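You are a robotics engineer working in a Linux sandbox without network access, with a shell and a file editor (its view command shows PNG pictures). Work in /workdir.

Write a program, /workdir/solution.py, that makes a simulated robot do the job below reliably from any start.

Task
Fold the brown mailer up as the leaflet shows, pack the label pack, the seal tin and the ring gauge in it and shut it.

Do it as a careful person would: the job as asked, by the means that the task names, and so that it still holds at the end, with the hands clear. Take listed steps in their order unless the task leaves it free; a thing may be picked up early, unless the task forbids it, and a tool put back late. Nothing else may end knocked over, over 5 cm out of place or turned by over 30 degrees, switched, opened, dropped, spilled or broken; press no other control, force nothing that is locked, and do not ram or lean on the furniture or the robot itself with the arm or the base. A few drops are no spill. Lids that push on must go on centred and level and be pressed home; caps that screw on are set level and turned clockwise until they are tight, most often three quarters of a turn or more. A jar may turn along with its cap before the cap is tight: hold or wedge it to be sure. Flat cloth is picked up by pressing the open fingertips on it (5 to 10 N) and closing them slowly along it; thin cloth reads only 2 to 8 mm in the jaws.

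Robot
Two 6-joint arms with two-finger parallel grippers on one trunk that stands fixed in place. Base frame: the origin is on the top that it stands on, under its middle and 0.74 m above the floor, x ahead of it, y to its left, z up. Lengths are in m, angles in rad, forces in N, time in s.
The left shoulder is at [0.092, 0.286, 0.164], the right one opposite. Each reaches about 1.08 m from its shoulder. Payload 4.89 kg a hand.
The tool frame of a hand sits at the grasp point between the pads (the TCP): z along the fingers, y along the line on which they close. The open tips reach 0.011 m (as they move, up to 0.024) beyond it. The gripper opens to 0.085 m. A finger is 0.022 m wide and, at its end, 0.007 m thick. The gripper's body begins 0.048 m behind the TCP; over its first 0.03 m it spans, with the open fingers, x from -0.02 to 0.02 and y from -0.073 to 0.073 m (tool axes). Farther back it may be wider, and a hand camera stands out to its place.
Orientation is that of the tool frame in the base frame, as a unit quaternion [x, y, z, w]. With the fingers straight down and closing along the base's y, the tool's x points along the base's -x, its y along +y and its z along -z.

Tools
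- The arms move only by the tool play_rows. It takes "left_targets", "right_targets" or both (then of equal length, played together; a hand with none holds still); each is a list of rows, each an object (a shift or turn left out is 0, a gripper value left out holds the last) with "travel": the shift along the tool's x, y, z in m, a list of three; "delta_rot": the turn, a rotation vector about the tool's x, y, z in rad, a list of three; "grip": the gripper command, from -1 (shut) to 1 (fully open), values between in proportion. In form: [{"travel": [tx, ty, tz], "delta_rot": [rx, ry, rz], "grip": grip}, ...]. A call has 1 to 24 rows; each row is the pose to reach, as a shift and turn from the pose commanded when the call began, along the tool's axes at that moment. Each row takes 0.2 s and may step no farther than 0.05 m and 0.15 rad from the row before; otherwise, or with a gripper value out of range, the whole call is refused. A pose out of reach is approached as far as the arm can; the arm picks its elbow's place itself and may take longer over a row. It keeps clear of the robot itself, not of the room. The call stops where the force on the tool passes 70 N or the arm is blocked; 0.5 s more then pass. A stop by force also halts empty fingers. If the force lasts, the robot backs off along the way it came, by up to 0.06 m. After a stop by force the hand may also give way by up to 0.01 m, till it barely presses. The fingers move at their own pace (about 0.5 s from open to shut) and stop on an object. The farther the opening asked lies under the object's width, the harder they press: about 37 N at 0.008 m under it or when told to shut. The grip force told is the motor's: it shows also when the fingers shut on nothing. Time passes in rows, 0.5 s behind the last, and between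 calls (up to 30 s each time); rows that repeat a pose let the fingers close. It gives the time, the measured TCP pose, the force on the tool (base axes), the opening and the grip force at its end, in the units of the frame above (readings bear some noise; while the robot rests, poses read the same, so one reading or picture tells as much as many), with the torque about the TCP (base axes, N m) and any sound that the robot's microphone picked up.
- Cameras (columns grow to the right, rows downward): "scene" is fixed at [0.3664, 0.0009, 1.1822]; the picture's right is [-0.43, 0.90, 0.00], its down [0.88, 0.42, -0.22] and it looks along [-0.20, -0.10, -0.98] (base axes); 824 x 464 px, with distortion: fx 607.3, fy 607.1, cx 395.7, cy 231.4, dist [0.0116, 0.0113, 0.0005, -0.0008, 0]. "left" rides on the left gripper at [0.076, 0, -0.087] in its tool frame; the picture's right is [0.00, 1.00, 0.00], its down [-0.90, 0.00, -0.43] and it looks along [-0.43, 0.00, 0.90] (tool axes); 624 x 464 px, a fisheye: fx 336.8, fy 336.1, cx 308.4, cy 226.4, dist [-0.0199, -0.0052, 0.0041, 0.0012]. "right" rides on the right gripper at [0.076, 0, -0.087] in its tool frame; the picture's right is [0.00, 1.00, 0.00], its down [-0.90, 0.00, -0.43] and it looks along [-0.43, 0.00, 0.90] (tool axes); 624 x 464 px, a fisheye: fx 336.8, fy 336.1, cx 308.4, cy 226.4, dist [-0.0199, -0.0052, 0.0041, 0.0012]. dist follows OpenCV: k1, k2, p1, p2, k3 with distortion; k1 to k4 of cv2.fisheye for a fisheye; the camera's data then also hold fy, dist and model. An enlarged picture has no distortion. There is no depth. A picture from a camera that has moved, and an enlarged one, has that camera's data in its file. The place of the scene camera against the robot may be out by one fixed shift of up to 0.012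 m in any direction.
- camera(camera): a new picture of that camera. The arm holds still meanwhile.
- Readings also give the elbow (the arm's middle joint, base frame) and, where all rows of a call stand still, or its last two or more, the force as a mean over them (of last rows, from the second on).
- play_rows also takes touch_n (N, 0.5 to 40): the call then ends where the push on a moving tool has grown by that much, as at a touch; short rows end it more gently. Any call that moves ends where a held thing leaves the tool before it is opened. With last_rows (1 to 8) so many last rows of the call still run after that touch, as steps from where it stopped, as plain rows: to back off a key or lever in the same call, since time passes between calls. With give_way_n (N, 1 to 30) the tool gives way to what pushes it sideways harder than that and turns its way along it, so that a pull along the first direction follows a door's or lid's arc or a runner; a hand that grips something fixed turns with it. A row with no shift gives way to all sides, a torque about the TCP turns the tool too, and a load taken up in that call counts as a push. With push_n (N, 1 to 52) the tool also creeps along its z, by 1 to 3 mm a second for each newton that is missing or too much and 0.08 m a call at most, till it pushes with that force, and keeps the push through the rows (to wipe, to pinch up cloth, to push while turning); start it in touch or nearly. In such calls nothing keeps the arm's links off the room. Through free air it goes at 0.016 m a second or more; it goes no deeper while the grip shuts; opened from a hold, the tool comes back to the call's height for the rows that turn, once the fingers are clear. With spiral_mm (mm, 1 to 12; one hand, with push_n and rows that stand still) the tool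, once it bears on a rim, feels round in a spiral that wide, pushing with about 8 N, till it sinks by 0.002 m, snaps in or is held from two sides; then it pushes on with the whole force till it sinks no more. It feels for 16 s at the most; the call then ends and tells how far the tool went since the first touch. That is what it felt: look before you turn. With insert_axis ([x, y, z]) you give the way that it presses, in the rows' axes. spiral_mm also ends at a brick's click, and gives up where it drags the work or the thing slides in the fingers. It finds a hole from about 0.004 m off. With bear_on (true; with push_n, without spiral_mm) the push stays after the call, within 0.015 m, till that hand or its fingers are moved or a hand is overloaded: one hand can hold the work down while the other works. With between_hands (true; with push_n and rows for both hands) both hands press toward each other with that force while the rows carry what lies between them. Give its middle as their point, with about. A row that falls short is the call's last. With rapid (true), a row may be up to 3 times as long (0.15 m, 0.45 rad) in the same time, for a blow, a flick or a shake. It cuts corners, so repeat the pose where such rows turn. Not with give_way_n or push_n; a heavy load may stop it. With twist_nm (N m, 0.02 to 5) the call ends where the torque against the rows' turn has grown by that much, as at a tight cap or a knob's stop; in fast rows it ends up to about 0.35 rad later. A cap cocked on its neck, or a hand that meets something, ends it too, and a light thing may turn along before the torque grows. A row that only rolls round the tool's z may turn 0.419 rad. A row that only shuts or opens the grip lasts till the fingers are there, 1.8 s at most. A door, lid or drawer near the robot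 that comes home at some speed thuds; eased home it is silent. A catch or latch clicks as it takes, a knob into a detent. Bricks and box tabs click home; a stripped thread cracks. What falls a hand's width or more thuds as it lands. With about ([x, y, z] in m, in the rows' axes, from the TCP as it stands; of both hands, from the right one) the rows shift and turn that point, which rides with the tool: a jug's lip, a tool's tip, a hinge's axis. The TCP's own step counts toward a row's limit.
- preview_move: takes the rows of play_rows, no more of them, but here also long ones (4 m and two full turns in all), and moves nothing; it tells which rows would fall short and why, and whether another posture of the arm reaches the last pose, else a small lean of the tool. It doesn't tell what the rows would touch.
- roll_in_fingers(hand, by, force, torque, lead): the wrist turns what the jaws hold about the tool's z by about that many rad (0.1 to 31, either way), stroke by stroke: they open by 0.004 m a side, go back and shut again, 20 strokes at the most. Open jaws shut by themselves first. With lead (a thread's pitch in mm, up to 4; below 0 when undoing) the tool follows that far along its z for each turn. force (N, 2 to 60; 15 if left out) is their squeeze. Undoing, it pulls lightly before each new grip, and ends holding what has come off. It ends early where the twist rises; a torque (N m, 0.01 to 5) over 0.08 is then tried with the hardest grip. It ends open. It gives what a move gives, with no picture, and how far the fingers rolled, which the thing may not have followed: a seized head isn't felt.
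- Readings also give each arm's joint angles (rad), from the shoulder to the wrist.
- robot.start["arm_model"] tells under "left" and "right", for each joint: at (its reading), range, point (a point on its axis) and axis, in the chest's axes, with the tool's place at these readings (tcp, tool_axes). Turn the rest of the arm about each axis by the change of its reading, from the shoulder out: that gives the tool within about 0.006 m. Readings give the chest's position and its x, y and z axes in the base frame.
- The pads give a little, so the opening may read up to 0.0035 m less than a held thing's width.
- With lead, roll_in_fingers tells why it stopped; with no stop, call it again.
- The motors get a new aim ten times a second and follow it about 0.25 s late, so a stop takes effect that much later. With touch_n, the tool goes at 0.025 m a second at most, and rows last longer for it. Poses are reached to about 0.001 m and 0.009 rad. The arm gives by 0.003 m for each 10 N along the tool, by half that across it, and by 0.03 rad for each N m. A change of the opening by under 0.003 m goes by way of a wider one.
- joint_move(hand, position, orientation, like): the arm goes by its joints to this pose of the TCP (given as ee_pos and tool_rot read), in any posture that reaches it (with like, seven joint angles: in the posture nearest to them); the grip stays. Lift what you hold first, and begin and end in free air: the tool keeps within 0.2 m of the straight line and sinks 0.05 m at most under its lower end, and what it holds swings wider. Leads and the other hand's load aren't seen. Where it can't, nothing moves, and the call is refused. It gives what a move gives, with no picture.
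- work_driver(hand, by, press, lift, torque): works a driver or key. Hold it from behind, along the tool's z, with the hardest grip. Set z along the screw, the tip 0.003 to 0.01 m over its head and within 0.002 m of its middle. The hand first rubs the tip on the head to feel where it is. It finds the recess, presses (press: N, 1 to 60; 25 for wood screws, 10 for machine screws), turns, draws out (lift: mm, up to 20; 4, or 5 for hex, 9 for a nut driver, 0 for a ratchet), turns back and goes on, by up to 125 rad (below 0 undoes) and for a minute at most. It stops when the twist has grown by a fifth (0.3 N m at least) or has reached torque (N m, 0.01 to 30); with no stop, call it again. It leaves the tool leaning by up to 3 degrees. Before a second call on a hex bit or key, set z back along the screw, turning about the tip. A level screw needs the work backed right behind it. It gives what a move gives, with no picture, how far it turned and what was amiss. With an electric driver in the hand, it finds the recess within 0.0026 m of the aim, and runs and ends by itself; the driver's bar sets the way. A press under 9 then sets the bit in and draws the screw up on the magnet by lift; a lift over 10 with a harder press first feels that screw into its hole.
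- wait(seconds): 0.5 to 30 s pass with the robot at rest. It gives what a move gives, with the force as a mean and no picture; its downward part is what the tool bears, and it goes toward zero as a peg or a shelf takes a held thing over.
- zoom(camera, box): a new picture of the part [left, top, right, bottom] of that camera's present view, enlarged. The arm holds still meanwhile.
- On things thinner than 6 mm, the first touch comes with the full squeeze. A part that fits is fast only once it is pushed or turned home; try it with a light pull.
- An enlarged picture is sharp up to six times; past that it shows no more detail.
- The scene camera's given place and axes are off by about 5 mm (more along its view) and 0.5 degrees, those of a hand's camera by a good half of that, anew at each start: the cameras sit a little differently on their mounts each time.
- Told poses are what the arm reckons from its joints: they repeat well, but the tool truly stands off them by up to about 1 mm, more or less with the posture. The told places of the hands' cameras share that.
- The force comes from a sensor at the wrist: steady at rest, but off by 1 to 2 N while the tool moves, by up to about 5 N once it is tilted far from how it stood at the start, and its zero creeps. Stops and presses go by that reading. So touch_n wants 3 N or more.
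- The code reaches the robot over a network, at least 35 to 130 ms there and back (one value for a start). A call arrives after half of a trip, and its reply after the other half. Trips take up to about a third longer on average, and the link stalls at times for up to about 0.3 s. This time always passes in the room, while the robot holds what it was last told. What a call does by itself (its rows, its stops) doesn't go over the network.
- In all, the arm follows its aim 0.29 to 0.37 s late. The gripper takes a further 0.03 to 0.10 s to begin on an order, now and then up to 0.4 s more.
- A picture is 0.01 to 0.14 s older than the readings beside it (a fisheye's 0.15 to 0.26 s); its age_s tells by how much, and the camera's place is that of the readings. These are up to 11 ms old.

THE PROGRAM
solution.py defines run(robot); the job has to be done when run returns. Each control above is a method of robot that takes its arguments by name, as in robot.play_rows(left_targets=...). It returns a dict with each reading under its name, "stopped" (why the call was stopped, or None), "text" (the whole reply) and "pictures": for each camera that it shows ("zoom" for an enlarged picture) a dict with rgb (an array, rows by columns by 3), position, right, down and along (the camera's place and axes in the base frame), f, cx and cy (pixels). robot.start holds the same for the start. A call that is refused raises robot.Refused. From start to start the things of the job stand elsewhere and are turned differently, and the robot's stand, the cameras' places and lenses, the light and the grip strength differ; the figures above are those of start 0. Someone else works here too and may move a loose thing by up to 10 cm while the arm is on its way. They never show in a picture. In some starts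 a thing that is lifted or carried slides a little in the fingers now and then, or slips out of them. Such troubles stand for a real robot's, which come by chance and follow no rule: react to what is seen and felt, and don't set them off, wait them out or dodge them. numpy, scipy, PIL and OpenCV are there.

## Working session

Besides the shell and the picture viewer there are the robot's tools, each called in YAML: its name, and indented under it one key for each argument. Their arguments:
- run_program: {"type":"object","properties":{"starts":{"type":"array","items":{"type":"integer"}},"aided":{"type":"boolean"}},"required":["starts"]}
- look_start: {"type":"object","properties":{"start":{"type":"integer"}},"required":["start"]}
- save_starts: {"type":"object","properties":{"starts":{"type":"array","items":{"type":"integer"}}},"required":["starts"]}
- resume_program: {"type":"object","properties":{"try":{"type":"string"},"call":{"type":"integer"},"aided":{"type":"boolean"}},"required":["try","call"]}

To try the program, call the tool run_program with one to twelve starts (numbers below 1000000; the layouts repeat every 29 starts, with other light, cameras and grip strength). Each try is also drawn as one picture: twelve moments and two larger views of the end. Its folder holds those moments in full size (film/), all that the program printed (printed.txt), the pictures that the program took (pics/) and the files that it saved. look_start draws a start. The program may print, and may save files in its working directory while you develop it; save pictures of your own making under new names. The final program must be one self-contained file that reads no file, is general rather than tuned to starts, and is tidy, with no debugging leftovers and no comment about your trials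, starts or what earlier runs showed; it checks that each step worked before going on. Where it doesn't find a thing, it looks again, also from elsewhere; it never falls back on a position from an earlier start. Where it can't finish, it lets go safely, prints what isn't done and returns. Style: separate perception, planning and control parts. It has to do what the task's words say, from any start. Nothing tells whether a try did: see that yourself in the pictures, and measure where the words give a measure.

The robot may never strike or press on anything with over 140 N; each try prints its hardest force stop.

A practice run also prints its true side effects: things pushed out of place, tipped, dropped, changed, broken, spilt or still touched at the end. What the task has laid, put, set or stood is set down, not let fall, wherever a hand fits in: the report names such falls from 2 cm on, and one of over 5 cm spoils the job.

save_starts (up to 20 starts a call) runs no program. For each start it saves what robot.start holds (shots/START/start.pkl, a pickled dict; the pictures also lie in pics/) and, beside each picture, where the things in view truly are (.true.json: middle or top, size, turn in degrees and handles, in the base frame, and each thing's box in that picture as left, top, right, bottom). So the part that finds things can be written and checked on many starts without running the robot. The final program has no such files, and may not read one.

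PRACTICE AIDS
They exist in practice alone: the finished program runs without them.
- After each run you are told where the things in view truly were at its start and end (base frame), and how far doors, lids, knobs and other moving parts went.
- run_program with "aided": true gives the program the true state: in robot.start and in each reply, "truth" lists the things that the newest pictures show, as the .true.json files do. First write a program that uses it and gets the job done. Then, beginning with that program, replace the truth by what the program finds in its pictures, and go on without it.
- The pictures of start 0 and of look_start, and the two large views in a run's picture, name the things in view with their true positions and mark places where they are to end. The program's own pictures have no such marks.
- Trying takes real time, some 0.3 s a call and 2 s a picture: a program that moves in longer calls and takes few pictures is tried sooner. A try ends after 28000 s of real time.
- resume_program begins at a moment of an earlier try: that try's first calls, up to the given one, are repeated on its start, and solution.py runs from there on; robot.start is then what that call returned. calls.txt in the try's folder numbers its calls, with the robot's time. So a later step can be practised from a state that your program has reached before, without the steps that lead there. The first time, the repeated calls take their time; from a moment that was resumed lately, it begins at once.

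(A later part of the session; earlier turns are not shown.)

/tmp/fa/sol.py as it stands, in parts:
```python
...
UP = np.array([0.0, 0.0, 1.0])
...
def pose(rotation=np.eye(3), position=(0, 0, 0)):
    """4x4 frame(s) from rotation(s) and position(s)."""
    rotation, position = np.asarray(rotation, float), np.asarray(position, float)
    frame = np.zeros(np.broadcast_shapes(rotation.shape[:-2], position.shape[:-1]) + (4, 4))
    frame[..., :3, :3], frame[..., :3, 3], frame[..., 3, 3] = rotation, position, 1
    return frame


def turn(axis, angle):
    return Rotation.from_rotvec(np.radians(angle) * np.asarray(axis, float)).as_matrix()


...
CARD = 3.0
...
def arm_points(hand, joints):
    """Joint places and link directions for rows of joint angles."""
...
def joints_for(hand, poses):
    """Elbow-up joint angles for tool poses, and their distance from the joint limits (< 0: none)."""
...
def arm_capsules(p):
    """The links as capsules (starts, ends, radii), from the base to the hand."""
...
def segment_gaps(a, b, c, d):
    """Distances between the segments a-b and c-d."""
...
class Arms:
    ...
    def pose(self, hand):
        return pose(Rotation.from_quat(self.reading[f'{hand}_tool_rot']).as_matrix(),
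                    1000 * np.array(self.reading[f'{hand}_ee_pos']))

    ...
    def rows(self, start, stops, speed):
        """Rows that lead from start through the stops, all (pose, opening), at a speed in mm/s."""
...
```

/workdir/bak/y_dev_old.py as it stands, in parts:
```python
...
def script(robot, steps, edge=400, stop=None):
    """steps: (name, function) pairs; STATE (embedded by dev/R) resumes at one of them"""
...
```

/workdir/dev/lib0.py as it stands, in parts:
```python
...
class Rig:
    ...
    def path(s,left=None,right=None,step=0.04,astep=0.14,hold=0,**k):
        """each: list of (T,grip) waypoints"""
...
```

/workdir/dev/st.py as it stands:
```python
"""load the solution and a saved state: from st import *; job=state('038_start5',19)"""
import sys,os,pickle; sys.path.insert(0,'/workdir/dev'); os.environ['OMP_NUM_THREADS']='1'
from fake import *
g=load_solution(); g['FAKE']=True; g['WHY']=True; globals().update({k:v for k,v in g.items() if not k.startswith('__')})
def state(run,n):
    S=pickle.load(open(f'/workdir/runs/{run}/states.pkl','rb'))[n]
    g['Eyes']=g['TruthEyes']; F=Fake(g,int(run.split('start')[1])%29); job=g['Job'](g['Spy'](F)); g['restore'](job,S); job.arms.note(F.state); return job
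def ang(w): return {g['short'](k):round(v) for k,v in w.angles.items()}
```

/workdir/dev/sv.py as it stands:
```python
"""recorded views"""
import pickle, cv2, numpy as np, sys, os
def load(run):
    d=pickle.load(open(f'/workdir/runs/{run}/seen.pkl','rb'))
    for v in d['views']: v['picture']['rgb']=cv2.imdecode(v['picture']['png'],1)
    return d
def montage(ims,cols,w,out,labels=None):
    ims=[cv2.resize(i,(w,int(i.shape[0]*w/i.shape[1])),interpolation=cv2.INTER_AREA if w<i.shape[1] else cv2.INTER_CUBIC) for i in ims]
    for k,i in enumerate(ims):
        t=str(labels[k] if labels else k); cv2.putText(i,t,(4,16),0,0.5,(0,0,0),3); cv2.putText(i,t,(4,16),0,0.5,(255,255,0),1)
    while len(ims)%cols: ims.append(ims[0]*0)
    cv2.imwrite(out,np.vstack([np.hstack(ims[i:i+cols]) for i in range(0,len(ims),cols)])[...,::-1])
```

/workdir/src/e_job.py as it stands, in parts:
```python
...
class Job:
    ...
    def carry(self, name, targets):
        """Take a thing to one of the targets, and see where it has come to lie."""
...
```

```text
truly, at the start (base frame, m): brown mailer middle [0.215, 0.023, 0.002], turned 119.0 degrees; label pack middle [0.163, -0.274, 0.008], turned -156.0 degrees; brown mailer inside top [0.212, 0.021, 0.003], turned 119.0 degrees; seal tin middle [0.267, 0.246, 0.008], turned -88.0 degrees; ring gauge middle [0.08, 0.296, 0.008], turned -3.0 degrees; brown mailer left front ear middle [0.348, -0.035, 0.002], turned to -0.0 degrees (shut 90.0, open 0.0); brown mailer front wall middle [0.294, 0.066, 0.002], turned to 0.0 degrees (shut 90.0, open 0.0); brown mailer left inner wall middle [0.312, -0.152, 0.002], turned to 0.0 degrees (shut 90.0, open 0.0); brown mailer left wall top middle [0.294, -0.121, 0.002], turned to 0.0 degrees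 (shut 90.0, open 0.0); brown mailer left outer wall middle [0.276, -0.088, 0.002], turned to -0.0 degrees (shut 90.0, open 0.0); brown mailer right front ear middle [0.237, 0.167, 0.002], turned to -0.0 degrees (shut 90.0, open 0.0); brown mailer left back ear middle [0.193, -0.12, 0.002], turned to 0.0 degrees (shut 90.0, open 0.0)
truly, at the end (base frame, m): brown mailer middle [0.349, 0.0, 0.002], turned 89.0 degrees; brown mailer right wall top middle [0.35, 0.09, 0.069], turned to 80.4 degrees (shut 90.0, open 0.0); brown mailer right outer wall middle [0.35, 0.093, 0.035], turned to 89.7 degrees (shut 90.0, open 0.0); brown mailer right inner wall middle [0.35, 0.086, 0.037], turned to 98.9 degrees (shut 90.0, open 0.0); brown mailer lid middle [0.349, 0.0, 0.066], turned to 91.3 degrees (shut 90.0, open 0.0); brown mailer left wall top middle [0.348, -0.09, 0.069], turned to 80.1 degrees (shut 90.0, open 0.0); brown mailer front wall middle [0.406, -0.001, 0.035], turned to 89.1 degrees (shut 90.0, open 0.0); brown mailer tuck flap middle [0.403, -0.001, 0.034], turned to 88.4 degrees (shut 90.0, open 0.0); brown mailer left lid wing middle [0.346, -0.082, 0.041], turned to 90.8 degrees (shut 90.0, open 0.0); brown mailer left outer wall middle [0.347, -0.093, 0.035], turned to 89.7 degrees (shut 90.0, open 0.0); brown mailer left inner wall middle [0.348, -0.086, 0.037], turned to 99.1 degrees (shut 90.0, open 0.0); brown mailer back wall middle [0.293, 0.001, 0.035], turned to 91.1 degrees (shut 90.0, open 0.0)
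truly, parts that move: brown mailer left front ear turns from 90 (shut) to 0 (open) degrees: -0 at the start, -11.6 to 155.4 on the way, 89.5 at the end; brown mailer front wall turns from 90 (shut) to 0 (open) degrees: 0 at the start, 0 to 142 on the way, 89.1 at the end; brown mailer left inner wall turns from 90 (shut) to 0 (open) degrees: 0 at the start, 0 to 110.1 on the way, 99.1 at the end; brown mailer left wall top turns from 90 (shut) to 0 (open) degrees: 0 at the start, -0.8 to 92.8 on the way, 80.1 at the end; brown mailer left outer wall turns from 90 (shut) to 0 (open) degrees: -0 at the start, -0 to 90.4 on the way, 89.7 at the end; brown mailer right front ear turns from 90 (shut) to 0 (open) degrees: -0 at the start, -11.6 to 157.7 on the way, 89.8 at the end; brown mailer left back ear turns from 90 (shut) to 0 (open) degrees: 0 at the start, -13.4 to 151.2 on the way, 89.5 at the end; brown mailer right outer wall turns from 90 (shut) to 0 (open) degrees: -0 at the start, -0 to 90.4 on the way, 89.7 at the end
7s astride F [1,4,27] [0,-1,3] lid=2 tf=74
381 951s 36 F [1,4,26] [0,0,4] lid=32 tf=90
  # 382 play_rows stopped in row 9 (right hand): the held thing left the tool; the commanded pose is now the measured one
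384 957s swung F [1,2,26] [-2,-3,4] lid=47 tf=121
385 959s entered F [1,2,26] [-1,-2,4] lid=64 tf=111
386 962s home F [1,2,26] [0,-1,5] lid=91 tf=88
  see track [ 0.7 -0.8] -0.0 0.95 lid 81/91 tf 92/88
  see sees_shut True [0. 0. 0. 0. 0. 0. 0. 0. 0.]
400 1003s after F [0,-1,-1] [1,1,0] 
The mailer is folded, packed and shut.
                                                                                                                                                                                                                                                                                                                                                                                                                                                                                                                                                                                                                                                                                                                                                                                                                                                                                                                                                                                                                                                                                                                                                                                                                                                                                                                                                                                                                                                                                                                                                                                                                                                                                                                                                                                                                                                                                                                                                                            
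MB 210 cpu 81
BRIEF 4:stmx0 14:stmx0 last 21 shutting the lid

start 47: the program ran to its end; ended at 1011 s after 388 calls; force stops 0; side effects: none; picture: runs/044_start47/film.png
truly, at the start (base frame, m): brown mailer middle [0.241, 0.039, 0.002], turned 115.0 degrees; label pack middle [0.219, -0.343, 0.008], turned -34.0 degrees; brown mailer inside top [0.237, 0.037, 0.003], turned 115.0 degrees; seal tin middle [0.226, 0.381, 0.008], turned -141.0 degrees; ring gauge middle [0.349, 0.27, 0.008], turned -28.0 degrees; brown mailer left front ear middle [0.37, -0.028, 0.002], turned to -0.0 degrees (shut 90.0, open 0.0); brown mailer left inner wall middle [0.325, -0.143, 0.002], turned to 0.0 degrees (shut 90.0, open 0.0); brown mailer left wall top middle [0.31, -0.11, 0.002], turned to 0.0 degrees (shut 90.0, open 0.0); brown mailer left outer wall middle [0.294, -0.076, 0.002], turned to -0.0 degrees (shut 90.0, open 0.0); brown mailer front wall middle [0.322, 0.077, 0.002], turned to 0.0 degrees (shut 90.0, open 0.0); brown mailer right front ear middle [0.273, 0.181, 0.002], turned to -0.0 degrees (shut 90.0, open 0.0)
truly, at the end (base frame, m): brown mailer middle [0.351, -0.039, 0.002], turned 90.0 degrees; brown mailer right wall top middle [0.351, 0.051, 0.069], turned to 80.0 degrees (shut 90.0, open 0.0); brown mailer right outer wall middle [0.351, 0.055, 0.035], turned to 89.7 degrees (shut 90.0, open 0.0); brown mailer right inner wall middle [0.351, 0.048, 0.037], turned to 99.3 degrees (shut 90.0, open 0.0); brown mailer lid middle [0.35, -0.039, 0.066], turned to 91.2 degrees (shut 90.0, open 0.0); brown mailer front wall middle [0.408, -0.039, 0.035], turned to 88.8 degrees (shut 90.0, open 0.0); brown mailer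 left wall top middle [0.351, -0.129, 0.069], turned to 80.0 degrees (shut 90.0, open 0.0); brown mailer tuck flap middle [0.405, -0.039, 0.034], turned to 88.4 degrees (shut 90.0, open 0.0); brown mailer left lid wing middle [0.349, -0.12, 0.041], turned to 90.8 degrees (shut 90.0, open 0.0); brown mailer left outer wall middle [0.351, -0.132, 0.035], turned to 89.7 degrees (shut 90.0, open 0.0); brown mailer left inner wall middle [0.351, -0.125, 0.037], turned to 99.3 degrees (shut 90.0, open 0.0); brown mailer back wall middle [0.295, -0.039, 0.035], turned to 91.1 degrees (shut 90.0, open 0.0)
truly, parts that move: brown mailer left front ear turns from 90 (shut) to 0 (open) degrees: -0 at the start, -11.1 to 155.9 on the way, 89.5 at the end; brown mailer left inner wall turns from 90 (shut) to 0 (open) degrees: 0 at the start, 0 to 109.9 on the way, 99.3 at the end; brown mailer left wall top turns from 90 (shut) to 0 (open) degrees: 0 at the start, -0.9 to 92.4 on the way, 80 at the end; brown mailer left outer wall turns from 90 (shut) to 0 (open) degrees: -0 at the start, -0.6 to 90.4 on the way, 89.7 at the end; brown mailer front wall turns from 90 (shut) to 0 (open) degrees: 0 at the start, 0 to 141.7 on the way, 88.8 at the end; brown mailer right front ear turns from 90 (shut) to 0 (open) degrees: -0 at the start, -11.1 to 156.4 on the way, 89.9 at the end; brown mailer right inner wall turns from 90 (shut) to 0 (open) degrees: 0 at the start, 0 to 110.2 on the way, 99.3 at the end; brown mailer right wall top turns from 90 (shut) to 0 (open) degrees: 0 at the start, -0.8 to 92.2 on the way, 80 at the end
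stride F [1,4,27] [-1,-1,2] lid=2 tf=75
370 958s 36 F [1,3,27] [0,1,3] lid=32 tf=91
  # 371 play_rows stopped in row 5 (right hand): the held thing left the tool; the commanded pose is now the measured one
373 964s swung F [2,7,27] [-1,-3,2] lid=48 tf=124
374 966s entered F [2,6,26] [-2,-1,2] lid=64 tf=113
375 969s home F [2,6,27] [-1,0,3] lid=91 tf=89
  see track [-0.7  0.7] 0.2 0.96 lid 81/91 tf 92/88
  see sees_shut True [0. 0. 0. 0. 0. 0. 0. 0. 0.]
388 1011s after F [0,1,1] [-2,1,0] bw=91
The mailer is folded, packed and shut.
                                                                                                                                                                                                                                                                                                                                                                                                                                                                                                                                                                                                                                                                                                                                                                                                                                                                                                                                                                                                                                                                                                                                                                                                                                                                                                                                                                                                                                                                                                                                                                                                                                                                                                                                                                                                                                                                                                                                       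                                     
MB 210 cpu 98
BRIEF 3:stmx0 13:stmx0 last 20 shutting the lid
```

```bash
cd /workdir; cp -r src bak/src_044
grep -v '^ *$' runs/044_start82/printed.txt | cut -c1-220; grep -v '^ *$' runs/044_start41/printed.txt | awk '/^== /{p=0} /^== .* (packing the label)/{p=1}  p' | cut -c1-250; grep -h '^  #' runs/044*/printed.txt | grep -v -E 'held thing|click' | cut -c1-200
```

```text
  see find_table_edge 346
  see find_mailer [3.9 2.3] -0.0 0.00 cpu 3
  see calibrate [0.8 0.4] 0.1 0.00
  see find_things lp [-3.8  1.4  0. ] 0 st [1.2 0.8 0. ]  rg [ 1.3 -2.5  0. ]  cpu 8
  places [353.   0.] [321.   0.]
== 0 moving the label pack aside 28
  see locate lp [ 0. -0.  0.] -1
35 83s grip right 52.0 F [1,-2,-1] [0,0,1] 
41 93s felt 1.7 F [0,-2,0] [-1,0,3] 
  see locate lp [-0. -1.  0.] -1
  see track [0.9 0.2] 0.0 0.98
51 107s after F [1,-1,0] [2,-1,3] 
== 1 moving the ring gauge aside 51
  see locate rg [-0.3 -1.   0. ] 
57 120s grip left 52.7 F [-1,0,1] [2,-1,3] 
64 132s felt 2.7 F [-2,1,3] [2,-1,3] 
  see locate rg [0. 0. 0.] 
  see track [0.8 0.1] 0.1 0.98
74 147s after F [0,-1,-1] [2,-2,3] 
== 2 folding the front wall 74
  see track [0.4 0.1] 0.2 0.99
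85 171s table 0.3 F [5,2,29] [0,0,3] 
87 174s edge 5.0 F [5,3,29] [1,-14,1] 
88 176s start F [5,3,29] [1,-11,2] fw=29
89 177s drop F [5,4,29] [1,0,1] fw=8
91 180s edge 5.8 F [4,3,29] [1,-15,2] 
92 183s lifted F [4,3,28] [1,-6,3] fw=57
  see track [ 0.5 -0.3] 0.3 0.98 fw 65/64
101 203s after F [0,-1,-1] [2,-1,3] fw=64
== 3 folding the back wall 101
105 216s slid F [1,-1,-1] [0,0,0] 
112 236s tipped F [3,5,27] [1,-6,4] fw=70 bw=52 box [-1 23 47] -1 52
116 245s down F [1,-1,-1] [0,0,3] fw=86 bw=19 box [-1  7  3] 0 23
  see track [ 0.6 -0.7] 0.4 0.92 bw 20/18 fw 65/64
124 259s after F [0,0,7] [2,-1,2] fw=64
== 4 folding the back wall 124
135 299s over F [3,-1,7] [-12,3,8] bw=11 lid=36 tf=9 rbe=3 row=4 box [ 166 -113   12] 30 11
  see track [-86.6 180.8] -30.1 0.14 bw 87/11
  # 142 play_rows heard: thud
  see track [-312.2  -10.1] 50.9 0.04 fw 65/64 bw 87/11 lid -3/27 tf 1/1 lfe -0/0 lbe -1/0 llw 4/1 low -2/0 rfe 2/2 rbe 0/2 rlw 0/-1 row 1/4 cpu 20
154 335s after F [0,-1,-1] [2,-2,2] lid=27 tf=1 box [ 205 -236 -691] -51 174
Giving up: the mailer is not seen lying on the table as it should. Not done: fold the mailer up; pack the label pack; pack the seal tin; pack the ring gauge; shut the mailer
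MB 208 cpu 50
BRIEF last 4 folding the back wall
== 14 packing the label pack 235
  see locate lp [-0.4  0.9  0. ] -2
  # 240 play_rows left hand out of reach, approached as far as the arm can: row 2 (row 2: the arm would meet the other arm; short by 0.011 m and 0.017 rad)
  see locate lp [-0.7  1.9  0. ] 0
  # 247 play_rows left hand out of reach, approached as far as the arm can: row 2 (row 2: the arm would meet the other arm; short by 0.011 m and 0.0 rad)
packing the label pack: the left arm fell short of its way
  see track [0.8 1.1] -0.0 0.90
  # 257 play_rows left hand out of reach, approached as far as the arm can: row 12 (row 12: the arm would meet the other arm; short by 0.003 m and 0.0 rad)
  see locate lp [-0.7  1.9  0. ] 0
263 672s grip left 52.2 F [-1,1,0] [0,-1,0] 
268 686s felt 0.8 F [-1,2,2] [0,-1,0] 
  see locate lp [1.1 2.2 0. ] 1
  see track [0.9 1.3] -0.0 0.91
279 706s after F [-2,3,-2] [-1,0,0] 
  # 240 play_rows left hand out of reach, approached as far as the arm can: row 2 (row 2: the arm would meet the other arm; short by 0.011 m and 0.017 rad)
  # 247 play_rows left hand out of reach, approached as far as the arm can: row 2 (row 2: the arm would meet the other arm; short by 0.011 m and 0.0 rad)
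  # 257 play_rows left hand out of reach, approached as far as the arm can: row 12 (row 12: the arm would meet the other arm; short by 0.003 m and 0.0 rad)
  # 142 play_rows heard: thud
```

View /workdir/runs/044_start82/film.png

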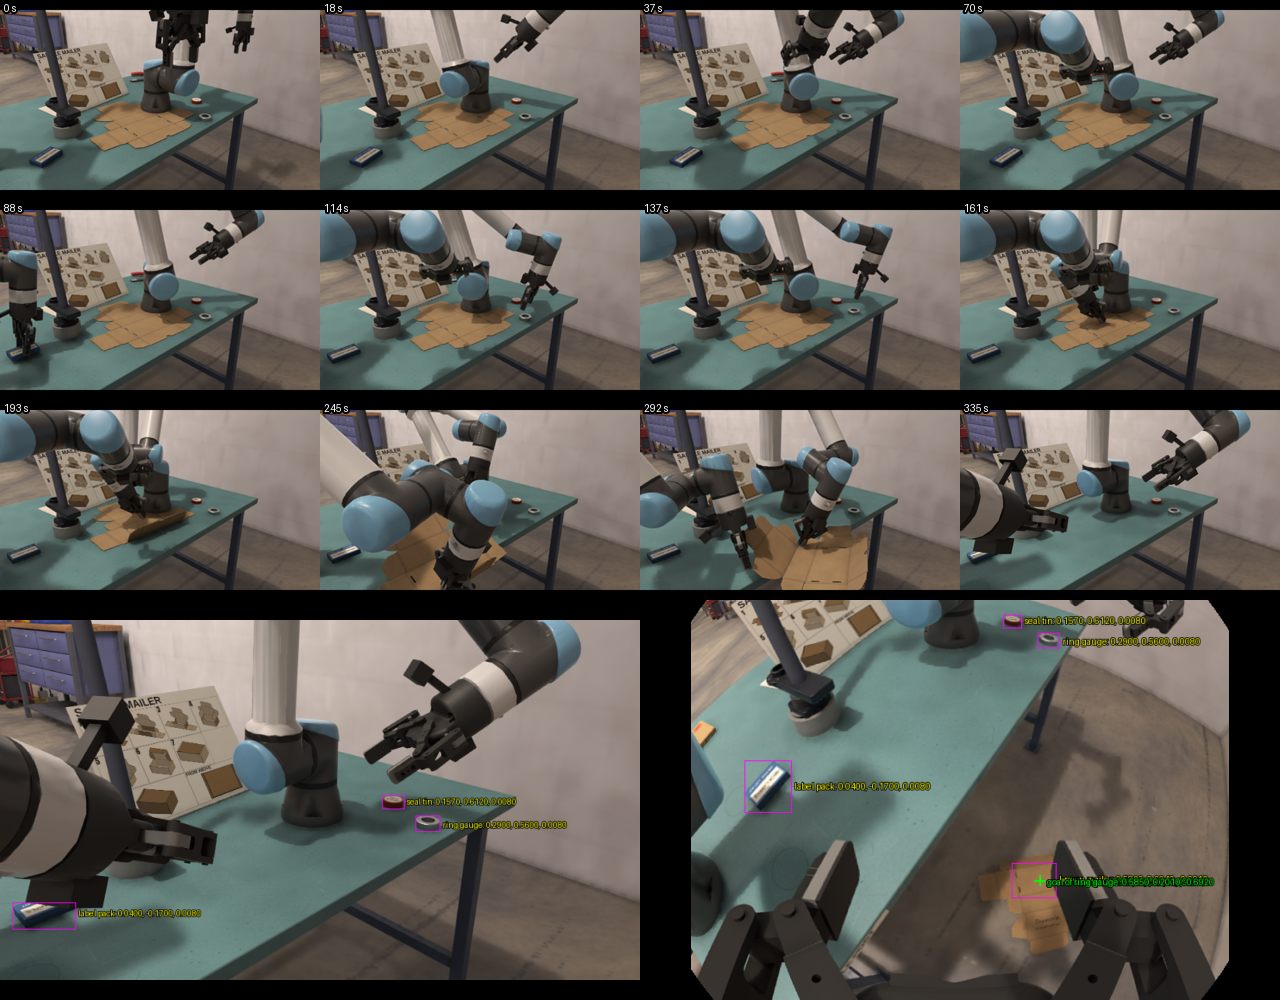

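```bash
cd /workdir; sed -n 100,126p runs/044_start82/calls.txt | cut -c1-200; ls runs/044_start82 runs/044_start82/film; grep -h -A4 '^== .* folding the back wall' runs/044*/printed.txt | grep -E 'tipped|down' | cut -c1-120
```

```text
100 203.4 s wait
101 203.5 s camera
102 207.5 s play_rows
103 209.1 s play_rows
104 210.6 s play_rows
105 215.9 s play_rows
106 220.7 s play_rows
107 221.8 s play_rows
108 223.7 s play_rows
109 225.5 s play_rows
110 227.0 s play_rows
111 231.3 s play_rows
112 235.9 s wait
113 238.4 s play_rows
114 240.0 s play_rows
115 242.1 s play_rows
116 244.7 s play_rows
117 247.2 s play_rows
118 248.3 s play_rows
119 250.3 s play_rows
120 252.6 s play_rows
121 253.9 s play_rows
122 258.1 s play_rows
123 259.1 s wait
124 259.2 s camera
125 268.2 s play_rows
126 270.5 s play_rows
runs/044_start82:
calls.txt
film
film.png
pics
printed.txt
seen.pkl
solution.py
states.pkl

runs/044_start82/film:
00_0s.png
01_18s.png
02_37s.png
03_70s.png
04_88s.png
05_114s.png
06_137s.png
07_161s.png
08_193s.png
09_245s.png
10_292s.png
11_335s.png
64 143s tipped F [2,-2,1] [-4,6,27] fw=43 bw=66 box [ 1 33 53] 0 66
68 152s down F [-1,1,0] [1,-1,0] fw=62 bw=29
56 132s tipped F [3,4,27] [0,-2,0] fw=45 bw=65 lid=2 box [-1 33 53] 0 65
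60 140s down F [0,0,0] [0,0,-1] fw=64 bw=32
64 141s tipped F [4,5,28] [2,-3,0] fw=45 bw=65 lid=2 box [-1 33 53] 0 65
68 149s down F [1,0,-2] [-1,0,1] fw=63 bw=28
57 129s tipped F [4,4,28] [0,-2,-1] fw=46 bw=65 lid=2 box [ 1 33 53] 0 66
61 138s down F [0,0,0] [1,-1,1] fw=64 bw=28
65 146s tipped F [4,6,30] [-1,-3,1] fw=44 bw=65 row=2 box [-1 33 53] 0 65
69 155s down F [0,1,1] [0,0,0] fw=63 bw=32
82 178s tipped F [4,6,29] [0,-2,0] fw=44 bw=65 box [ 0 33 53] 0 65
86 186s down F [0,0,-1] [1,1,0] fw=63 bw=32
63 143s tipped F [1,0,-1] [-4,6,30] fw=43 bw=65 box [ 0 33 53] 0 66
67 151s down F [0,-2,1] [0,0,0] fw=62 bw=28 box [0 0 2] 0 1
84 185s tipped F [4,5,32] [-3,-3,-2] fw=44 bw=66 box [ 0 34 54] 0 66
88 194s down F [0,0,2] [-2,0,1] fw=63 bw=32
77 165s tipped F [4,3,30] [-2,-2,-2] fw=42 bw=65 lid=2 box [ 0 33 54] 0 66
81 174s down F [0,-1,0] [0,0,0] fw=62 bw=29
64 146s tipped F [3,4,30] [0,0,-2] fw=44 bw=65 box [ 0 34 53] 0 66
68 155s down F [0,1,0] [0,0,0] fw=63 bw=28
78 165s tipped F [5,7,30] [-3,-3,-1] fw=44 bw=66 lid=2 box [ 0 34 54] 0 66
82 173s down F [1,2,1] [0,0,1] fw=63 bw=32
112 236s tipped F [3,5,27] [1,-6,4] fw=70 bw=52 box [-1 23 47] -1 52
116 245s down F [1,-1,-1] [0,0,3] fw=86 bw=19 box [-1  7  3] 0 23
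```

```bash
cd /workdir; sed -n 234,264p runs/044_start41/calls.txt | tr '\n' ';'; cat > /tmp/o.py <<'E'
from st import *
from sv import load
names='base sh upper elbow fore w1 w2 w3 grip knuck fing cam box'.split()
def gaps(j):
    a=arm_capsules(arm_points('left',j['left'])); b=arm_capsules(arm_points('right',j['right']))
    G=segment_gaps(a[0][0][:,None],a[1][0][:,None],b[0][0][None],b[1][0][None])-a[2][:,None]-b[2]
    return [(names[i//13],names[i%13],round(G.flat[i])) for i in np.argsort(G,axis=None)[:4]]
d=load('044_start41')
for v in d['views']:
    if 234<v['call']<270: j=v['belief']['joints']; print(v['call'],v['hand'],np.round(v['tool'][:3,3]),np.round(np.degrees(j['left'])),np.round(np.degrees(j['right'])),gaps(j))
job=state('044_start41',14); w=job.world
_play=job.arms.play
def play(hand,rows):
    if hand=='left':
        print('play',len(rows),[ (k+1,gaps({'left':joints_for('left',r[0])[0][0],'right':w.joints['right']})[0]) for k,r in enumerate(rows) if gaps({'left':joints_for('left',r[0])[0][0],'right':w.joints['right']})[0][2]<60])
    else: print('right',np.round(np.degrees(joints_for(hand,rows[-1][0])[0][0])))
    _play(hand,rows)
job.arms.play=play
job.carry('label pack',w.box @ pose([turn(UP, 90), turn(UP, 270)], (0, 3, CARD)))
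E
dev/P /tmp/o.py | cut -c1-700
```

```text
234 597.6 s wait;235 597.6 s camera;236 607.0 s play_rows;237 610.5 s play_rows;238 611.5 s wait;239 611.6 s camera;240 613.2 s play_rows;241 620.2 s play_rows;242 623.5 s play_rows;243 631.1 s play_rows;244 634.6 s play_rows;245 635.7 s wait;246 635.7 s camera;247 637.3 s play_rows;248 638.4 s play_rows;249 640.0 s play_rows;250 646.6 s play_rows;251 648.3 s play_rows;252 649.4 s wait;253 649.4 s camera;254 650.6 s wait;255 650.7 s camera;256 658.2 s play_rows;257 661.3 s play_rows;258 665.7 s play_rows;259 667.1 s play_rows;260 668.2 s wait;261 668.2 s camera;262 670.5 s play_rows;263 671.8 s play_rows;264 674.0 s play_rows;235 right [ 452. -169.  262.] [ -8.   5. 104.  64.  50.  33.] [-5.  9. 99. 61. 52. 20.] [('fing', 'fing', 304), ('fing', 'knuck', 329), ('knuck', 'fing', 337), ('knuck', 'knuck', 342)]
239 left [ 250. -391.   73.] [ 64.  48.  66. 124.  79. -48.] [-5.  9. 99. 61. 52. 20.] [('w1', 'fing', 37), ('w1', 'knuck', 49), ('w2', 'upper', 54), ('fore', 'fing', 58)]
246 left [ 251. -392.   74.] [ 64.  48.  66. 124.  79. -49.] [-5.  9. 99. 61. 52. 20.] [('w1', 'fing', 38), ('w1', 'knuck', 48), ('w2', 'upper', 54), ('fore', 'fing', 58)]
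253 left [443. 178. 261.] [ -8.   5. 104.  64.  50.  33.] [-5.  9. 99. 61. 52. 20.] [('fing', 'fing', 305), ('fing', 'knuck', 330), ('knuck', 'fing', 337), ('knuck', 'knuck', 342)]
255 right [ 452. -169.  262.] [ -8.   5. 104.  64.  50.  33.] [-5.  9. 99. 61. 52. 20.] [('fing', 'fing', 305), ('fing', 'knuck', 330), ('knuck', 'fing', 337), ('knuck', 'knuck', 342)]
261 left [ 252. -392.   73.] [ 64.  48.  66. 124.  79. -46.] [20.  8. 78. 86. 90. -0.] [('knuck', 'base', 87), ('knuck', 'sh', 93), ('box', 'base', 108), ('grip', 'base', 108)]
play 36 [(25, ('w1', 'cam', 59)), (26, ('w1', 'cam', 54)), (27, ('w1', 'cam', 53)), (28, ('w1', 'cam', 54)), (29, ('w1', 'cam', 54)), (30, ('w2', 'upper', 56)), (31, ('w1', 'fing', 55)), (32, ('w1', 'fing', 47)), (33, ('w1', 'fing', 41)), (34, ('w1', 'fing', 37)), (35, ('w1', 'fing', 37)), (36, ('w1', 'fing', 37))]
play 6 [(1, ('w1', 'fing', 37)), (2, ('w1', 'fing', 33)), (3, ('w1', 'fing', 31)), (4, ('w1', 'fing', 30)), (5, ('w1', 'fing', 31)), (6, ('w1', 'fing', 31))]
play 2 [(1, ('w1', 'fing', 31)), (2, ('w1', 'fing', 31))]
play 3 [(1, ('w1', 'fing', 30)), (2, ('w1', 'fing', 31)), (3, ('w1', 'fing', 34))]
play 30 [(1, ('w1', 'fing', 36)), (2, ('w1', 'fing', 41)), (3, ('w1', 'fing', 51)), (18, ('knuck', 'fing', 53)), (19, ('knuck', 'fing', 44)), (20, ('knuck', 'fing', 40)), (21, ('knuck', 'fing', 40)), (22, ('knuck', 'fing', 37)), (23, ('knuck', 'fing', 39)), (24, ('knuck', 'fing', 44))]
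play 9 []
play 6 []
play 2 []
play 6 []
```

```bash
cd /workdir && wc -l src/*.py && ls dev bak
```

```text
   338 src/a_model.py
   432 src/b_perception.py
   250 src/c2_keys.py
   221 src/c_plan.py
   133 src/d_control.py
   632 src/e_job.py
   199 src/y_dev.py
    19 src/z_run.py
  2224 total
bak:
e_skills_old.py
src_037
src_041
src_042
src_043
src_044
y_dev_old.py

dev:
B
F
FA
P
R
a1.py
a2.py
an7.py
b
cam.py
e1.py
e2.py
e3.py
e4.py
e5.py
e6.py
e7.py
e8.py
e9.py
ed.py
fake.py
feas.py
g1.py
geom.py
grect.py
kin.py
layouts.py
lib0.py
m.py
maps.py
overview.py
p1.py
p2.py
p3.py
p4.py
pt.py
r1.py
r2.py
r3.py
st.py
sv.py
t.py
```

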